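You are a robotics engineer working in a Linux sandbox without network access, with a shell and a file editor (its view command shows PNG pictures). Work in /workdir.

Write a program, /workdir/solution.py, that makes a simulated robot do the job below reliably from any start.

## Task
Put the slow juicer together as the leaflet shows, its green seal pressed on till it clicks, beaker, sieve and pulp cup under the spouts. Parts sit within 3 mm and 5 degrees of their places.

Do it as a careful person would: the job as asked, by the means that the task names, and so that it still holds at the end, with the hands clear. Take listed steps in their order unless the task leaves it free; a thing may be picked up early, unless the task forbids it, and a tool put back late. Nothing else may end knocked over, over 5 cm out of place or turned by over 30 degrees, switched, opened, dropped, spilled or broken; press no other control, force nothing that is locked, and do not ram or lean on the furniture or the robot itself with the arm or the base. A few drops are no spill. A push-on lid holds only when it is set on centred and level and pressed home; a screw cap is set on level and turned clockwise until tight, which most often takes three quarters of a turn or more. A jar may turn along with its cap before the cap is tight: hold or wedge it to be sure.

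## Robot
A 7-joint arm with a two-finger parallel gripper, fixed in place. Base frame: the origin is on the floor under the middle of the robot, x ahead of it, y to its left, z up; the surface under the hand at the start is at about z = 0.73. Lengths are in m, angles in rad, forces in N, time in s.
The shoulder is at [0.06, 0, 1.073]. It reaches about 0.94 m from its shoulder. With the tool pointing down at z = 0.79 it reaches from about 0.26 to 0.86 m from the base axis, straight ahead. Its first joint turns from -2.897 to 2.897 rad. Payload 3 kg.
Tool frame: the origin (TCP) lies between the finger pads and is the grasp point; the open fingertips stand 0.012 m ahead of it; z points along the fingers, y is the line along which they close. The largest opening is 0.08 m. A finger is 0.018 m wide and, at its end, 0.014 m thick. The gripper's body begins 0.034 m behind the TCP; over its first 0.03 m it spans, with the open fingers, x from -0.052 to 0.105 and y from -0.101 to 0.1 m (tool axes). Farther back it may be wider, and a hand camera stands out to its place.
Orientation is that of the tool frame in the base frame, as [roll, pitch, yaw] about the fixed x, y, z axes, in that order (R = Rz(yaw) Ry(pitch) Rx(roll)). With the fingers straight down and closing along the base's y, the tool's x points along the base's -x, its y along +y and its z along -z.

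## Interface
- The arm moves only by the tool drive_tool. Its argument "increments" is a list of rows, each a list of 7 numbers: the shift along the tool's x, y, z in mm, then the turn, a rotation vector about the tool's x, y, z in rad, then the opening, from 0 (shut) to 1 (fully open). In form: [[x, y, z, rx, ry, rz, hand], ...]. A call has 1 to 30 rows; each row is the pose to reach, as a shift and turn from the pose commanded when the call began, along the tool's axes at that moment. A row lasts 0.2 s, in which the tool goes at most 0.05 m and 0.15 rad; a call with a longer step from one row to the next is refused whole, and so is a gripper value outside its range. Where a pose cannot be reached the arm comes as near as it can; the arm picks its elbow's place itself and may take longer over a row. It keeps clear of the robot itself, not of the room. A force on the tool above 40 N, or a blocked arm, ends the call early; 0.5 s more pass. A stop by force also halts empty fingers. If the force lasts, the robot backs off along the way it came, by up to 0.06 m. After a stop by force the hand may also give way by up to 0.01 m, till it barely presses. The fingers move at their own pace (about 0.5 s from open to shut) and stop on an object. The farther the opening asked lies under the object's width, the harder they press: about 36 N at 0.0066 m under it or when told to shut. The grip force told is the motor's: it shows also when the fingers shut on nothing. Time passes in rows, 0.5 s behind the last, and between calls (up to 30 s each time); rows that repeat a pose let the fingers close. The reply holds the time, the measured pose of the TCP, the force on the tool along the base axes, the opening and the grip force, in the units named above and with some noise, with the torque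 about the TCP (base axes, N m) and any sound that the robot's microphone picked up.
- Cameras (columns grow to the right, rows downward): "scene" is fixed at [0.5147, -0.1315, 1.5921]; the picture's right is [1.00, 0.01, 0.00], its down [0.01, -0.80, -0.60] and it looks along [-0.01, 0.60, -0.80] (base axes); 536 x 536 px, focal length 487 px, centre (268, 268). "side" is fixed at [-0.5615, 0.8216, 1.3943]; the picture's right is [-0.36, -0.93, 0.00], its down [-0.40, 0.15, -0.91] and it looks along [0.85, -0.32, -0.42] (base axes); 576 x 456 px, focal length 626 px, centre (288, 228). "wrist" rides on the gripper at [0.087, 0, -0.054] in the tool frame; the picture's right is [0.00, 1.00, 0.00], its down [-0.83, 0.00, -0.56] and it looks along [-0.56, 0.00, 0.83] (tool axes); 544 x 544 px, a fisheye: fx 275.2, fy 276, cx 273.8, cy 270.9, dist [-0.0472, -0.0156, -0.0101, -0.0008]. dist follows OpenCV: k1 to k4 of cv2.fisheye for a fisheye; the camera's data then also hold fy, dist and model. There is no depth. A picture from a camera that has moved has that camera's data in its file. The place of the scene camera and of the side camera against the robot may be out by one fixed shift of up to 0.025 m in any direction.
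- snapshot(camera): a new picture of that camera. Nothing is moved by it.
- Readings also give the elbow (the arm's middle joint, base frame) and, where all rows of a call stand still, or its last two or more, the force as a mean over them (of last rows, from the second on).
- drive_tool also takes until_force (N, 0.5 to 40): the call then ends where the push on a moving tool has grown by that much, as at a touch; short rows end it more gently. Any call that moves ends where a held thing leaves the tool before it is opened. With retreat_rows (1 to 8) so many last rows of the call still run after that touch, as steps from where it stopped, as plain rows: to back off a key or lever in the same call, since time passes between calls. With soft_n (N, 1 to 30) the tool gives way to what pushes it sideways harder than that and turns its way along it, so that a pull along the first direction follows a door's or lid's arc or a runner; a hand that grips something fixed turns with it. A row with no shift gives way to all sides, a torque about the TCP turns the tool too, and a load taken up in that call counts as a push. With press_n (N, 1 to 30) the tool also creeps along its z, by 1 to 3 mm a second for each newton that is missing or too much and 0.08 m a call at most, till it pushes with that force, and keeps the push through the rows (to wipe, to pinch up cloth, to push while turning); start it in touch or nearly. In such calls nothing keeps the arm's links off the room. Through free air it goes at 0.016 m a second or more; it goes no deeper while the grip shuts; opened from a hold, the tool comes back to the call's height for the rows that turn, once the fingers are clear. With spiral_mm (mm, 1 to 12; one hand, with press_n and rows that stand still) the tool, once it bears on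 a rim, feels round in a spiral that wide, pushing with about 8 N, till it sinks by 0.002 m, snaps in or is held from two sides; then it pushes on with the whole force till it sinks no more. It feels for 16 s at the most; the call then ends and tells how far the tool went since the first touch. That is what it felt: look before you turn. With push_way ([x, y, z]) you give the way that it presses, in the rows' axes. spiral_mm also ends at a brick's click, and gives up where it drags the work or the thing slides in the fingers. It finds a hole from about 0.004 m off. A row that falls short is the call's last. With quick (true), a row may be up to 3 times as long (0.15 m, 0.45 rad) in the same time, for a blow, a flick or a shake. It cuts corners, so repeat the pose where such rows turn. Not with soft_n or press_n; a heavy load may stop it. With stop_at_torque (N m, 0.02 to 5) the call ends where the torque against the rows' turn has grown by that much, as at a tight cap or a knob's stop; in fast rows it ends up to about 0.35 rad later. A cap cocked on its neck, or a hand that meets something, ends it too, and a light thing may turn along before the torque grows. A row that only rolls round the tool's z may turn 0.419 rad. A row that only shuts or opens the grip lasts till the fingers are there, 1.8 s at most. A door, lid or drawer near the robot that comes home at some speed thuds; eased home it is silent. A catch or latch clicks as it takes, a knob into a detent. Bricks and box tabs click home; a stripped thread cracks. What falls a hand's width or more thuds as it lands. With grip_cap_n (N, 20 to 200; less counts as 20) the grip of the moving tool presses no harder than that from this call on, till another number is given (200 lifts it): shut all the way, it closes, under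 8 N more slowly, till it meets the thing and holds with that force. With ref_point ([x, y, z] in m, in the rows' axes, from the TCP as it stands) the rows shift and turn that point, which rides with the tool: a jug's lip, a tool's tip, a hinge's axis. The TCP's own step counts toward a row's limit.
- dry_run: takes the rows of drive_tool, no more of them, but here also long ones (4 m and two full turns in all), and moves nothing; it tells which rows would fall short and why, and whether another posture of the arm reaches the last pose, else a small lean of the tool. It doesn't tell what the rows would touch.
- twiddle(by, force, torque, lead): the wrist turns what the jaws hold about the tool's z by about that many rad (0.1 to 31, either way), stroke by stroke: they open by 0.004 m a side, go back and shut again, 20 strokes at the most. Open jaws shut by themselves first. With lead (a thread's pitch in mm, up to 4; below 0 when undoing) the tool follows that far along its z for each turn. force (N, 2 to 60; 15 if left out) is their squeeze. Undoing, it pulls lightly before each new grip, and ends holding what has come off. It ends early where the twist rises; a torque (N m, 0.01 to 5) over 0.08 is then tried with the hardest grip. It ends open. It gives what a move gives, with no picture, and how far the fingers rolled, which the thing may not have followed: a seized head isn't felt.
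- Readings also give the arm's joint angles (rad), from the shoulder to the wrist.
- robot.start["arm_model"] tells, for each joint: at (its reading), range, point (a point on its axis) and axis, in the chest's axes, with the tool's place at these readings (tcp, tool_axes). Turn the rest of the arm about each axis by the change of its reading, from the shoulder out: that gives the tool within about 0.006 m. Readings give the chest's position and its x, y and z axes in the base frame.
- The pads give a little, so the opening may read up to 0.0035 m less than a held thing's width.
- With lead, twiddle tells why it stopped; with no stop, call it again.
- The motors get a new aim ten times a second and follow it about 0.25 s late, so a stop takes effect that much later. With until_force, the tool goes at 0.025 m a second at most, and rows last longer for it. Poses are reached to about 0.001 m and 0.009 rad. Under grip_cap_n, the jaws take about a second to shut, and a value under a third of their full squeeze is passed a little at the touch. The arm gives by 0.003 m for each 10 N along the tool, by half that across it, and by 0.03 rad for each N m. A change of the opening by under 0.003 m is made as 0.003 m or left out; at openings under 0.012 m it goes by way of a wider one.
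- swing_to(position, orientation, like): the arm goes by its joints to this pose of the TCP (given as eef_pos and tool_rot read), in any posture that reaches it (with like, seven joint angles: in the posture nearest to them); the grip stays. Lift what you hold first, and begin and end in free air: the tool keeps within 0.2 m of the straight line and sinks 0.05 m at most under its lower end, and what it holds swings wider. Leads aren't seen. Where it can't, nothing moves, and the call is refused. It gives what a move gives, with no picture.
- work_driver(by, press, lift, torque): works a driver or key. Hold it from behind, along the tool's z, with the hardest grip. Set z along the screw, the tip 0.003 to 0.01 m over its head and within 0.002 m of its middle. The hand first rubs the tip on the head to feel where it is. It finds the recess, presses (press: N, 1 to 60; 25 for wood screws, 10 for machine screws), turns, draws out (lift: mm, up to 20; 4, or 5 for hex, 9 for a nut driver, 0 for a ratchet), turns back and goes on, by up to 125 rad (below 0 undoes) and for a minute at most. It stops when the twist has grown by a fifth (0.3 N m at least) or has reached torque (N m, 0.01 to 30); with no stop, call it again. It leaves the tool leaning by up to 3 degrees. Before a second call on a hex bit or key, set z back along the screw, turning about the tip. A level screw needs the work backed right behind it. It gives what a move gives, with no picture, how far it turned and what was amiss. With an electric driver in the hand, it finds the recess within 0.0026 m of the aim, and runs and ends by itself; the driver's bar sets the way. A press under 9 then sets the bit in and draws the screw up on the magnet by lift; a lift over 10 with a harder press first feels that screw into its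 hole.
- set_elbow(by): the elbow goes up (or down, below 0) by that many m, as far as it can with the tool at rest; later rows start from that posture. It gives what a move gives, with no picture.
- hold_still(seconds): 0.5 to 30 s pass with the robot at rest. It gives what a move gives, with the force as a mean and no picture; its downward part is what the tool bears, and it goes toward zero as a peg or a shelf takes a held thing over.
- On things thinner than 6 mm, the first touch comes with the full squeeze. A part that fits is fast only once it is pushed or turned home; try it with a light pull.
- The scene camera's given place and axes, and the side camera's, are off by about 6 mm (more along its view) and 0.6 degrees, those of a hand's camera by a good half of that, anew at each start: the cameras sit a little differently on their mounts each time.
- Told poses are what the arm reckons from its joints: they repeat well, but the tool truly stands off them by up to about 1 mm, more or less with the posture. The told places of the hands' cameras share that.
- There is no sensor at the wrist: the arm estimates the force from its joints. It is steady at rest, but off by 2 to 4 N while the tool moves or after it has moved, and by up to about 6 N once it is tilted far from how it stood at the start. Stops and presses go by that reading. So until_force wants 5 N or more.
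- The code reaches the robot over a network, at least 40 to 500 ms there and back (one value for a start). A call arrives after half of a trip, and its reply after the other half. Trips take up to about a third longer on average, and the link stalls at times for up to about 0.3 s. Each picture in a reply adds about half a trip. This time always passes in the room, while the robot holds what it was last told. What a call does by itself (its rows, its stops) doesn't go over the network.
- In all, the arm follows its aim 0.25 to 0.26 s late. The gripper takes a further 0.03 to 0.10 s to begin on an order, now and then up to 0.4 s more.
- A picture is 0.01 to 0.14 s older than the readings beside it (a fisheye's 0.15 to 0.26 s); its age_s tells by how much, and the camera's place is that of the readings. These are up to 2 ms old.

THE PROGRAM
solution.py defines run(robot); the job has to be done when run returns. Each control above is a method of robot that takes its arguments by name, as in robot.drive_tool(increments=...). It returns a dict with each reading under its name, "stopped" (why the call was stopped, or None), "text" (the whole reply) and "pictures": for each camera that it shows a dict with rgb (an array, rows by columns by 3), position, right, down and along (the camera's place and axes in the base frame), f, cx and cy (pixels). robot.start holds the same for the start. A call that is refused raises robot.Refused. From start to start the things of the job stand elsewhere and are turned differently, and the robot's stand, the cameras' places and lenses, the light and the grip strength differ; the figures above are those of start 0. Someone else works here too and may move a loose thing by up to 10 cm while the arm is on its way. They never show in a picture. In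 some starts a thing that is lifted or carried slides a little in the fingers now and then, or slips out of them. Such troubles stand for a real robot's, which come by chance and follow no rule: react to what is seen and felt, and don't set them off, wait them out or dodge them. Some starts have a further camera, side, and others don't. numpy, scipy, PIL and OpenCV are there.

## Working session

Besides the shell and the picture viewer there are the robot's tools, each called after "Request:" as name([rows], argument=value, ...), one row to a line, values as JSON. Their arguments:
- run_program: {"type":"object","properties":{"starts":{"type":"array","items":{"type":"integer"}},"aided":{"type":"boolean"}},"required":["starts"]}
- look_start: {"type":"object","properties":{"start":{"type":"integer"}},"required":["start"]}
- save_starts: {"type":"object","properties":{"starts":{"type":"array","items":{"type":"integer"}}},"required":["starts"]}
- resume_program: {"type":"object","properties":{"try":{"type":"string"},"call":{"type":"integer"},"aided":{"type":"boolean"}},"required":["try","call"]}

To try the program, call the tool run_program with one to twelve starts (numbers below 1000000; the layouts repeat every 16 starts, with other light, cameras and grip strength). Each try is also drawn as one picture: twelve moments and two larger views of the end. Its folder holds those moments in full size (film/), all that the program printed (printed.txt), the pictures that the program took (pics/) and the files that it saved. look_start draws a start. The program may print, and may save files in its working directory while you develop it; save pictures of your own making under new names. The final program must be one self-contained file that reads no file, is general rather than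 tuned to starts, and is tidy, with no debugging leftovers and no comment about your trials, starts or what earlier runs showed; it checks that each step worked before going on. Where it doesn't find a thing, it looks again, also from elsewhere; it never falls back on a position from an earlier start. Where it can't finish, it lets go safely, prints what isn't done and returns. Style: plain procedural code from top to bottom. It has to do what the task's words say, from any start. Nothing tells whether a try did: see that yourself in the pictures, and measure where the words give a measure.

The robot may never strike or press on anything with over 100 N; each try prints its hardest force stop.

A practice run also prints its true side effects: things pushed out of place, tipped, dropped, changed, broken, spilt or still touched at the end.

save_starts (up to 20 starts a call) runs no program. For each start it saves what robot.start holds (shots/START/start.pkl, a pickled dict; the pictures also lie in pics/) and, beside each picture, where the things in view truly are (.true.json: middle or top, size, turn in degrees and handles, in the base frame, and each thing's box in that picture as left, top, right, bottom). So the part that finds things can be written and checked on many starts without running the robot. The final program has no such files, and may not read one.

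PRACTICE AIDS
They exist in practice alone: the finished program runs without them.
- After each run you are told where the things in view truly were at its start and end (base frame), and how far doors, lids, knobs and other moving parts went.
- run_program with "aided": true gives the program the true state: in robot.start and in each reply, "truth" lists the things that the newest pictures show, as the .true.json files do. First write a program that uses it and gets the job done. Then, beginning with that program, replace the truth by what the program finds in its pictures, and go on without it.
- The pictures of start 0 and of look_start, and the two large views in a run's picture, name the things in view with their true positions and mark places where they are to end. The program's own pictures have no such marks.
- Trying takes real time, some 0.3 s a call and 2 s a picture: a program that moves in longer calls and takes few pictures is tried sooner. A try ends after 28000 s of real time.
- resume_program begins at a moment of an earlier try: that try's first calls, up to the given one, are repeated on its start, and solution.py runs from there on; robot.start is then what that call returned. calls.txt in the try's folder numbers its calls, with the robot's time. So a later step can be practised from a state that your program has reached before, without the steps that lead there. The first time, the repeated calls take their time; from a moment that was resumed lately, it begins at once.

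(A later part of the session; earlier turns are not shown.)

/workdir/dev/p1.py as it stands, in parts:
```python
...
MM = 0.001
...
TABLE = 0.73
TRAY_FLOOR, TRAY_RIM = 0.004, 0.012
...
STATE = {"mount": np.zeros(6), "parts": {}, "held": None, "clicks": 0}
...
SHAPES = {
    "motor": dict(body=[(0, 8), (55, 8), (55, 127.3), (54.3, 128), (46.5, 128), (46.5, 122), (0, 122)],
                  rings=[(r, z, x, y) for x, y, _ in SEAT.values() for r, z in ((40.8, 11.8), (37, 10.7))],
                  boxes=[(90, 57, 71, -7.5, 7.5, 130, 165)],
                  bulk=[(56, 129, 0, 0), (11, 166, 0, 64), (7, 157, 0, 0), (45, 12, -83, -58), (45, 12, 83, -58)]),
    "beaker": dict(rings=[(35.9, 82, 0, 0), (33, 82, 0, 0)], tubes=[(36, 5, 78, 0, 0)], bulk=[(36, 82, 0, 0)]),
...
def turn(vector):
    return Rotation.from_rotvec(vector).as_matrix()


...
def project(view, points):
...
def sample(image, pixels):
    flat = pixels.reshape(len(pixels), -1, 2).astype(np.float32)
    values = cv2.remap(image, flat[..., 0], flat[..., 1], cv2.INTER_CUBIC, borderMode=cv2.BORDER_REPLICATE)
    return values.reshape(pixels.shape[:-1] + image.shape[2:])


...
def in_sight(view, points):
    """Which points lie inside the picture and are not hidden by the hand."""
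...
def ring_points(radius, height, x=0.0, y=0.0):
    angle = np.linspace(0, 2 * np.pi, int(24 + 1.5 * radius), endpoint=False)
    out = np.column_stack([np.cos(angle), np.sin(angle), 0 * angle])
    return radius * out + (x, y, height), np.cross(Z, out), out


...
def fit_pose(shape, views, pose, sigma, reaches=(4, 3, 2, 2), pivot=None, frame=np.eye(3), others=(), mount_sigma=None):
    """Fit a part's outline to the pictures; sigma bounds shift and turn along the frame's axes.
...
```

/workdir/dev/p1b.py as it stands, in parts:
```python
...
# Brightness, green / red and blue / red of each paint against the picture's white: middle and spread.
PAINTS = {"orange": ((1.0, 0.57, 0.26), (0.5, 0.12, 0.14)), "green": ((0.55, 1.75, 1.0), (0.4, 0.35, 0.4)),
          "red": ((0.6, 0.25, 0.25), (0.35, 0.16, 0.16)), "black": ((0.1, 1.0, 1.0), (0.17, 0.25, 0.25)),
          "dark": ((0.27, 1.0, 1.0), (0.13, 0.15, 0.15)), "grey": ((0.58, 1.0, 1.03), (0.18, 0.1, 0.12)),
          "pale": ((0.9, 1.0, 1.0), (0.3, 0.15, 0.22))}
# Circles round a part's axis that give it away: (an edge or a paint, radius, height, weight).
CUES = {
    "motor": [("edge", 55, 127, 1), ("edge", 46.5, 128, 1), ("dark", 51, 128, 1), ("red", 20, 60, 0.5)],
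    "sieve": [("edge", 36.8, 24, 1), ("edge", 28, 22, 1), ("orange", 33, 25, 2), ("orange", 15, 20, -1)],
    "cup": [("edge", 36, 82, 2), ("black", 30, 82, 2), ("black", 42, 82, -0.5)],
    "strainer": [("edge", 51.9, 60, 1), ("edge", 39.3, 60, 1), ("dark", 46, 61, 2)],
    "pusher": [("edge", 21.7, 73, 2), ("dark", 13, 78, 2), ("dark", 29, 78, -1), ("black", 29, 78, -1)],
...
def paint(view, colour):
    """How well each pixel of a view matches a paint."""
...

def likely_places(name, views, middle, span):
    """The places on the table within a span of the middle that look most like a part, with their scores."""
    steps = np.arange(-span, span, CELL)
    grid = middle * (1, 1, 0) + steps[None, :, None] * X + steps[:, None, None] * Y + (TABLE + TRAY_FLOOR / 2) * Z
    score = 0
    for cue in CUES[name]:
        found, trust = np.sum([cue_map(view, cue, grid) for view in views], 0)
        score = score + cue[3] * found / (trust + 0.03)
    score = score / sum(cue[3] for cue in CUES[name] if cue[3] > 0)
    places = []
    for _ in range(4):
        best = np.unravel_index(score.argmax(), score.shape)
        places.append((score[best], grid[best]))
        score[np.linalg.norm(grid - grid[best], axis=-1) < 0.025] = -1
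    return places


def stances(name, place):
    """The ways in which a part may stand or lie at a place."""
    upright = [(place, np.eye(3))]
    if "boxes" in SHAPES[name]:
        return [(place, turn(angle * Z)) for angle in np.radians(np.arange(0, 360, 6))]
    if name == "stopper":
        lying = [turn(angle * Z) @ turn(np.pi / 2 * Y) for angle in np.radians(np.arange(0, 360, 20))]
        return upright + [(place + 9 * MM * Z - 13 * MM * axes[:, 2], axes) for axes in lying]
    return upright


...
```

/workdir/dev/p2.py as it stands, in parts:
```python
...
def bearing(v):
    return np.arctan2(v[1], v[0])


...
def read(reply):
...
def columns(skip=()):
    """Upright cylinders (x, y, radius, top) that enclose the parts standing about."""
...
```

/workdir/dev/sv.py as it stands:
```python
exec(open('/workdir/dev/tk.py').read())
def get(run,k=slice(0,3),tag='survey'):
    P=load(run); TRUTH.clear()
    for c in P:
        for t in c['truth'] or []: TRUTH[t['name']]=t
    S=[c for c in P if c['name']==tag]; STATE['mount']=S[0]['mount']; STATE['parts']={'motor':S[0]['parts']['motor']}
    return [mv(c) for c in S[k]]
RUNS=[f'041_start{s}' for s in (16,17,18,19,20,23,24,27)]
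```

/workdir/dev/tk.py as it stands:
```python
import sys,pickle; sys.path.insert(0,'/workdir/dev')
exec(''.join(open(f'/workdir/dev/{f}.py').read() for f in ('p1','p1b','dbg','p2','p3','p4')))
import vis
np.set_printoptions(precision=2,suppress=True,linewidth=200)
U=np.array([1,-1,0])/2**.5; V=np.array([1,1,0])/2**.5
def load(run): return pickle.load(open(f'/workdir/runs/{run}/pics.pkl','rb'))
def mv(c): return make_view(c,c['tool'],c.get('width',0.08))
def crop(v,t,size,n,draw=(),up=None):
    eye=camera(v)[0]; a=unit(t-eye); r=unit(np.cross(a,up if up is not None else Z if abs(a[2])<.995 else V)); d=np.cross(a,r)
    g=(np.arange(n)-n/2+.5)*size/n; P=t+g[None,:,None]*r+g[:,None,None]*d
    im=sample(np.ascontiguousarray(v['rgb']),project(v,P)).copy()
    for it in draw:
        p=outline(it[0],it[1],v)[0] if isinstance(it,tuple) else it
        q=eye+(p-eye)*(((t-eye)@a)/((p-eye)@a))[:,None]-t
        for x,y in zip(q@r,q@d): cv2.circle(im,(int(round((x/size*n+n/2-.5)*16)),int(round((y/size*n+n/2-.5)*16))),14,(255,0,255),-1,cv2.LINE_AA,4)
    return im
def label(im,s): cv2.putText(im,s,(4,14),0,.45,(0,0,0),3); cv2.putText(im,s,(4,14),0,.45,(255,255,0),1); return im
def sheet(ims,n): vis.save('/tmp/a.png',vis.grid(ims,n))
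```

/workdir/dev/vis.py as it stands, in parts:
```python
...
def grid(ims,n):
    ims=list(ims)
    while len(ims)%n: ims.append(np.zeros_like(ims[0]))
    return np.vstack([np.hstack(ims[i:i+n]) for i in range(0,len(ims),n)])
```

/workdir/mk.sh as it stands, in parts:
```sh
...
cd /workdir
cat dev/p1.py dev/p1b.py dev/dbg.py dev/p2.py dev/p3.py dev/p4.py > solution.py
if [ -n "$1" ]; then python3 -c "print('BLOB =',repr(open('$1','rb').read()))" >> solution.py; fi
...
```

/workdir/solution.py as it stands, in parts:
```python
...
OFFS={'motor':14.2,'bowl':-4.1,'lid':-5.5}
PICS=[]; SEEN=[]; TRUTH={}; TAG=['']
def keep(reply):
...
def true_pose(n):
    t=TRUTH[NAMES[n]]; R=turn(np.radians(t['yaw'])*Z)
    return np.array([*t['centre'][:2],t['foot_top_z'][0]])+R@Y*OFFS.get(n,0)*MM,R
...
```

```bash
cd /workdir; ls runs/035_start13 runs/034_start13; for r in 026 027 033 034 035 038; do f=runs/${r}_start13/solution.py; [ -f $f ] && { echo "=== $r"; sed -n '/^def begin/,$p' $f | grep -v '^BLOB' | tail -n +7 | cut -c1-260; }; done | head -150
```

```text
runs/034_start13:
calls.txt
film
film.png
pics
pics.pkl
printed.txt
solution.py

runs/035_start13:
calls.txt
film
film.png
pics
pics.pkl
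printed.txt
solution.py
state_frame.pkl
state_frame_held.pkl
state_sealed.pkl
state_stopper.pkl
state_stopper_held.pkl
state_strainer.pkl
state_strainer_held.pkl
=== 026

def see_seal(v):
    B=STATE['parts']['bowl']; show('seal'); fits=[]
    for tilt,z,n in ((0,12,1),(10,17,6),(25,18,8)):
        for a in np.arange(n)*2*np.pi/n:
            start=(B[0]+z*MM*Z,turn(np.radians(tilt)*np.array([np.cos(a),np.sin(a),0])))
            fits.append(fit_pose(SHAPES['seal'],[v],start,(.001,.001,.003,.15,.15,0),(4,3,2,2)))
    pose,s=max(fits,key=lambda f:f[1])
    print('   seal',((pose[0]-B[0])*1000).round(1),'tilt',np.degrees(np.arccos(pose[1][2,2])).round(1),'high',np.degrees(bearing(-pose[1][:,2])).round(),round(s,2)); return pose
def run(robot):
    try:
        restore(robot,BLOB); begin(robot); TAG[0]='cocked'; views=[]; STATE['opening']=WIDEST; STATE['parts'].pop('seal')
        for h in (45,135):
            travel(view_pose(STATE['parts']['bowl'][0]+.022*Z,np.radians(h),0,.085)); views.append(look())
        refit('bowl',views,(.002,.002,.0005,0,0,.03)); B=STATE['parts']['bowl']
        high=bearing(-see_seal(views[1])[1][:,2]); views=[]
        for hd in (135,45):
            travel(view_pose(STATE['parts']['auger'][0]+.075*Z,np.radians(hd),0,.04)); views.append(look())
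        refit('auger',views,(.005,.005,.0003,0,0,0))
        STATE['opening']=.04
        settle((STATE['parts']['auger'][0]+.073*Z,hand_axes(np.radians(45)))); set_jaws(0,200); st('gripped')
        STATE["held"], STATE["grip"] = 'auger', compose(inverse(STATE["tool"]), STATE["parts"].pop('auger'))
        axes=hand_axes(high-np.pi/2)
        peek=(B[0]+.165*Z+.025*turn((high-np.pi/2)*Z)@X,axes)
        travel(peek); v=look(); measure_grip(v); see_seal(v); STATE['high']=high
        mark('auger')
        pt=STATE['grip'][0]; d=turn(high*Z)@X
        h=lambda: ((STATE['tool'][0]+STATE['tool'][1]@pt-B[0])@axes*1000*(1,1,-1)).round(1)
        goal=B[0]-.011*d+.038*Z
        move((goal-axes@pt+.05*Z,axes)); settle((goal-axes@pt,axes),pt)
        feel(-.02*Z,8); st('touch at %s'%h())
        move(at_height(STATE['tool'],peek[0][2]),peek); see_seal(look())
    finally:
        dump()
=== 027

def see_seal(v):
    B=STATE['parts']['bowl']; show('seal'); fits=[]
    for tilt,z,n in ((0,12,1),(10,17,6),(25,18,8)):
        for a in np.arange(n)*2*np.pi/n:
            start=(B[0]+z*MM*Z,turn(np.radians(tilt)*np.array([np.cos(a),np.sin(a),0])))
            fits.append(fit_pose(SHAPES['seal'],[v],start,(.001,.001,.003,.15,.15,0),(4,3,2,2)))
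    pose,s=max(fits,key=lambda f:f[1])
    print('   seal',((pose[0]-B[0])*1000).round(1),'tilt',np.degrees(np.arccos(pose[1][2,2])).round(1),'high',np.degrees(bearing(-pose[1][:,2])).round(),round(s,2)); return pose
def run(robot):
    try:
        restore(robot,BLOB); begin(robot); TAG[0]='cocked'; STATE['opening']=0; B=STATE['parts']['bowl']; high=STATE['high']
        peek=STATE['tool']; axes=hand_axes(high-np.pi/2)
        pt=STATE['grip'][0]; d=turn(high*Z)@X
        h=lambda: ((STATE['tool'][0]+STATE['tool'][1]@pt-B[0])@axes*1000*(1,1,-1)).round(1)
        goal=B[0]-.012*d+.036*Z
        move((goal-axes@pt+.05*Z,axes)); settle((goal-axes@pt,axes),pt,.6*MM)
        feel(-.02*Z,6); st('touch at %s'%h()); T=STATE['tool']
        for i in range(12):
            now=STATE['tool']
            r=send([(np.r_[(T[0]+d*DRAG*(i+1))[:2],now[0][2]-.0015],T[1])]*3)
            F=STATE['reply']['contact_force']; print(h(),F)
            if r or STATE['clicks'] or F[2]>25: break
        send([shifted(STATE['tool'],.012*Z)]*3)
        move(at_height(STATE['tool'],peek[0][2]),peek); see_seal(look())
    finally:
        dump()
DRAG=.0004
=== 033

def peek():
    r=STATE['robot'].snapshot(camera='side'); note_truth(r)
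    a,s=TRUTH[NAMES['auger']],TRUTH[NAMES['seal']]
    return f"auger {a['centre'][:2]} tilt {a['tilt']} z {a['foot_top_z']} seal {s['centre'][:2]} tilt {s['tilt']} z {s['foot_top_z']}"
def press(high, offset, most):
    B=STATE['parts']['bowl']; axes=hand_axes(high-np.pi/2); pt=STATE['grip'][0]; d=turn(high*Z)@X
    h=lambda: ((STATE['tool'][0]+STATE['tool'][1]@pt-B[0])@axes*1000*(1,1,-1)).round(1)
    goal=B[0]-offset*d+.025*Z
    move(at_height(STATE['tool'],(goal-axes@pt)[2]+.002),(goal-axes@pt+.002*Z,axes))
    settle((goal-axes@pt,axes),pt,.4*MM)
    feel(-.012*Z,6); T=STATE['tool']; log=[(h()[2],STATE['reply']['contact_force'][2])]
    for i in range(14):
        now=STATE['tool']
        r=send([(np.r_[T[0][:2],now[0][2]-.003],T[1])]*3)
        F=STATE['reply']['contact_force']; log.append((h()[2],F[2]))
        if r or STATE['clicks'] or F[2]>most or STATE['tool'][0][2]<T[0][2]-.003: break
    print('e',offset*1000,h(),' '.join(f'{a}@{b:.0f}' for a,b in log),peek())
    send([shifted(STATE['tool'],.015*Z)]*3)
def run(robot):
    try:
        restore(robot,BLOB); begin(robot); STATE['opening']=0; set_jaws(0,200); st('grip')
        high=np.radians(-60); B=STATE['parts']['bowl']; axes=hand_axes(high-np.pi/2); pt=STATE['grip'][0]; d=turn(high*Z)@X
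        B=STATE['parts']['bowl']=(np.array([.4367,.3664,.852]),B[1])
        move((B[0]-.008*d+.08*Z-axes@pt,axes))
        for e,most in ((12,30),(12,30),(2.5,20),(8.5,30),(7,30),(12,30)):
            press(high,e*MM,most)
        move(shifted(STATE['tool'],.07*Z))
    finally:
        dump()
=== 034

def peek():
    r=STATE['robot'].snapshot(camera='side'); note_truth(r)
    a,s=TRUTH[NAMES['auger']],TRUTH[NAMES['seal']]
    return f"auger {a['centre'][:2]} tilt {a['tilt']} z {a['foot_top_z']} seal {s['centre'][:2]} tilt {s['tilt']} z {s['foot_top_z']}"
def press(high, offset, most):
    B=STATE['parts']['bowl']; axes=hand_axes(high-np.pi/2); pt=STATE['grip'][0]; d=turn(high*Z)@X
    h=lambda: ((STATE['tool'][0]+STATE['tool'][1]@pt-B[0])@axes*1000*(1,1,-1)).round(1)
    goal=B[0]-offset*d+.025*Z
    move(at_height(STATE['tool'],(goal-axes@pt)[2]+.002),(goal-axes@pt+.002*Z,axes))
    settle((goal-axes@pt,axes),pt,.4*MM)
    feel(-.012*Z,6); T=STATE['tool']; log=[(h()[2],STATE['reply']['contact_force'][2])]
    for i in range(14):
        now=STATE['tool']
        r=send([(np.r_[T[0][:2],now[0][2]-.003],T[1])]*3)
        F=STATE['reply']['contact_force']; log.append((h()[2],F[2]))
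        if r or STATE['clicks'] or F[2]>most or STATE['tool'][0][2]<T[0][2]-.003: break
    print('e',offset*1000,h(),' '.join(f'{a}@{b:.0f}' for a,b in log),peek())
    last=np.zeros(3); side=np.cross(Z,d)
    for a,b in ((0,-1.5),(0,-3),(0,0),(0,1.5),(0,3),(0,0),(1.5,0),(3,0),(0,0),(-1.5,0),(-3,0),(0,0)):
        if STATE['clicks']: break
        w=np.radians(a*d+b*side); now=STATE['tool']; foot=now[0]+now[1]@pt; R=turn(w-last)@now[1]; last=w
        r=send([(foot-R@pt,R)]*2)
        print('   rock',a,b,h(),STATE['reply']['contact_force'],peek())
    send([shifted(STATE['tool'],.015*Z)]*3)
def run(robot):
    try:
        restore(robot,BLOB); begin(robot); STATE['opening']=0; set_jaws(0,200); st('grip')
        high=np.radians(-60); B=STATE['parts']['bowl']; axes=hand_axes(high-np.pi/2); pt=STATE['grip'][0]; d=turn(high*Z)@X
        B=STATE['parts']['bowl']=(np.array([.4367,.3664,.852]),B[1])
        move((B[0]-.008*d+.08*Z-axes@pt,axes))
        for e,most in ((8.5,24),):
            press(high,e*MM,most)
        move(shifted(STATE['tool'],.07*Z))
    finally:
        dump()
=== 035

def run(robot):
    try:
        restore(robot,BLOB); begin(robot); STATE['opening']=0
        STATE['grip']=(np.array([0,0,.0727]),STATE['grip'][1])
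        STATE['parts']['bowl']=(np.array([.4367,.3664,.852]),STATE['parts']['bowl'][1])
        spot=(np.array([.581,.021,.734]),STATE['parts']['bowl'][1])
        spin=choose_spin('auger',spot,None); t=tool_for(spun(spot,spin))
        travel(shifted(t,.01*Z)); feel(-.02*Z); st('auger back'); STATE['parts']['auger']=compose(STATE['tool'],STATE['grip'])
        set_jaws(.04); STATE['held']=None; move(shifted(STATE['tool'],.04*Z))
        mark('sealed')
        take('stopper'); mark('stopper_held'); put('stopper'); mark('stopper')
        take('frame'); mark('frame_held'); put('frame'); mark('frame')
        take('strainer'); mark('strainer_held'); put('strainer'); mark('strainer')
    finally:
        dump()
=== 038
```

```bash
cd /workdir; python3 - <<'E'
s=open('dev/p1b.py').read()
s=s.replace('"orange": ((1.0, 0.57, 0.26), (0.5, 0.12, 0.14))','"orange": ((1.1, 0.61, 0.29), (0.33, 0.13, 0.16))')
s=s.replace('''"pale": ((0.9, 1.0, 1.0), (0.3, 0.15, 0.22))}''','''"pale": ((0.9, 1.0, 1.0), (0.3, 0.15, 0.22)), "wood": ((0.65, 0.75, 0.53), (0.3, 0.09, 0.13))}''')
s=s.replace('''    places = []
    for _ in range(4):''','''    for x, y, radius, _ in columns(skip=[name]):
        score[np.hypot(grid[..., 0] - x, grid[..., 1] - y) < radius + 0.7 * girth(name)] = -1
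    places = []
    for _ in range(3):''')
s=s.replace('''def likely_places(''','''def girth(name):
    return SHAPES[name]["bulk"][0][0] * MM


def likely_places(''')
s=s.replace("The places on the table within","The free places on the table within")
s=s[:s.index("\n\ndef stances")]
s+='''

def paint_at(colour, views, points):
    """How much of a paint the views show at some points."""
    matches = [sample(paint(view, colour), project(view, points)[None])[0][in_sight(view, points)] for view in views]
    return np.concatenate(matches).sum() / max(1, sum(map(len, matches)))


def on_ground(name, views, place):
    """The place, at the height of what lies round it: the wooden table or a tray."""
    wood = paint_at("wood", views, place + ring_points(girth(name) / MM + 8, 0)[0] * MM)
    return np.r_[place[:2], TABLE + TRAY_FLOOR * (wood < 0.15 and name != "motor")]


def stances(name, place):
    """The ways in which a part may stand or lie at a place."""
    if "boxes" in SHAPES[name]:
        return [(place, turn(angle * Z)) for angle in np.radians(np.arange(0, 360, 6))]
    lying = [turn(angle * Z) @ turn(np.pi / 2 * Y) for angle in np.radians(np.arange(0, 360, 20)) if name == "stopper"]
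    return [(place, np.eye(3))] + [(place + 9 * MM * Z - 13 * MM * axes[:, 2], axes) for axes in lying]


def is_upright(pose):
    return pose[1][2, 2] > 0.9


def fit_on_table(name, views, pose, reaches):
    """Fit a part that rests on the table or on a tray."""
    spin = 0.15 if "boxes" in SHAPES[name] or not is_upright(pose) else 0
    return fit_pose(SHAPES[name], views, pose, (0.006, 0.006, 0.0003, 0, 0, spin), reaches)


def find(name, views, middle, span):
    """Search the pictures for a part within a span of the middle; notes its pose and tells whether it was found."""
    found = []
    for score, place in likely_places(name, views, middle, span):
        if score > 0.4:
            rough = [fit_on_table(name, views, pose, (5,)) for pose in stances(name, on_ground(name, views, place))]
            rough.sort(key=lambda fit: -fit[1])
            fits = [fit_on_table(name, views, pose, (5, 3, 2, 2)) for pose, _ in rough[:4]]
            found += [(score + support, pose) for pose, support in fits]
            DBG.append((name, score, max(f[1] for f in fits), place))  # DEV
    merit, pose = max(found, key=lambda option: option[0], default=(0, None))
    if merit > 0.85:
        STATE["parts"][name] = pose
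    return merit > 0.85
'''
open('dev/p1b.py','w').write(s)
s=open('dev/dbg.py').read()
s=s.replace("PICS=[];","DBG=[]; PICS=[];")
open('dev/dbg.py','w').write(s)
E
cat > /tmp/t3.py <<'E'
exec(open('/workdir/dev/sv.py').read())
import time
out={}
for r in RUNS:
    vs=get(r); t0=time.time()
    for n in list(CUES)[1:]:
        DBG.clear(); ok=find(n,vs,STATE['parts']['motor'][0],.55); tp=true_pose(n)
        if ok:
            p=STATE['parts'][n]; wood=paint_at("wood", vs, p[0] + ring_points(girth(n) / MM + 8, 0)[0] * MM)
            out.setdefault(n,[]).append('/'.join(f"{d[1]+d[2]:.2f}" for d in DBG)+f"({np.linalg.norm((p[0]-tp[0])[:2])*1000:.0f},z{(p[0]-tp[0])[2]*1000:.0f} w{wood:.2f}"+('' if is_upright(p) else f' LY{np.degrees(bearing(p[1][:,2])):.0f}')+')')
        else: out.setdefault(n,[]).append('MISS'+'/'.join(f"{d[1]+d[2]:.2f}" for d in DBG))
    print(r,round(time.time()-t0,1),end='; ')
print()
for n,o in out.items(): print(f'{n:9s}',' '.join(o))
E
python3 /tmp/t3.py
```

```text
Traceback (most recent call last):
  File "/tmp/t3.py", line 7, in <module>
    DBG.clear(); ok=find(n,vs,STATE['parts']['motor'][0],.55); tp=true_pose(n)
                    ~~~~^^^^^^^^^^^^^^^^^^^^^^^^^^^^^^^^^^^^^
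TypeError: find() takes 1 positional argument but 4 were given
```

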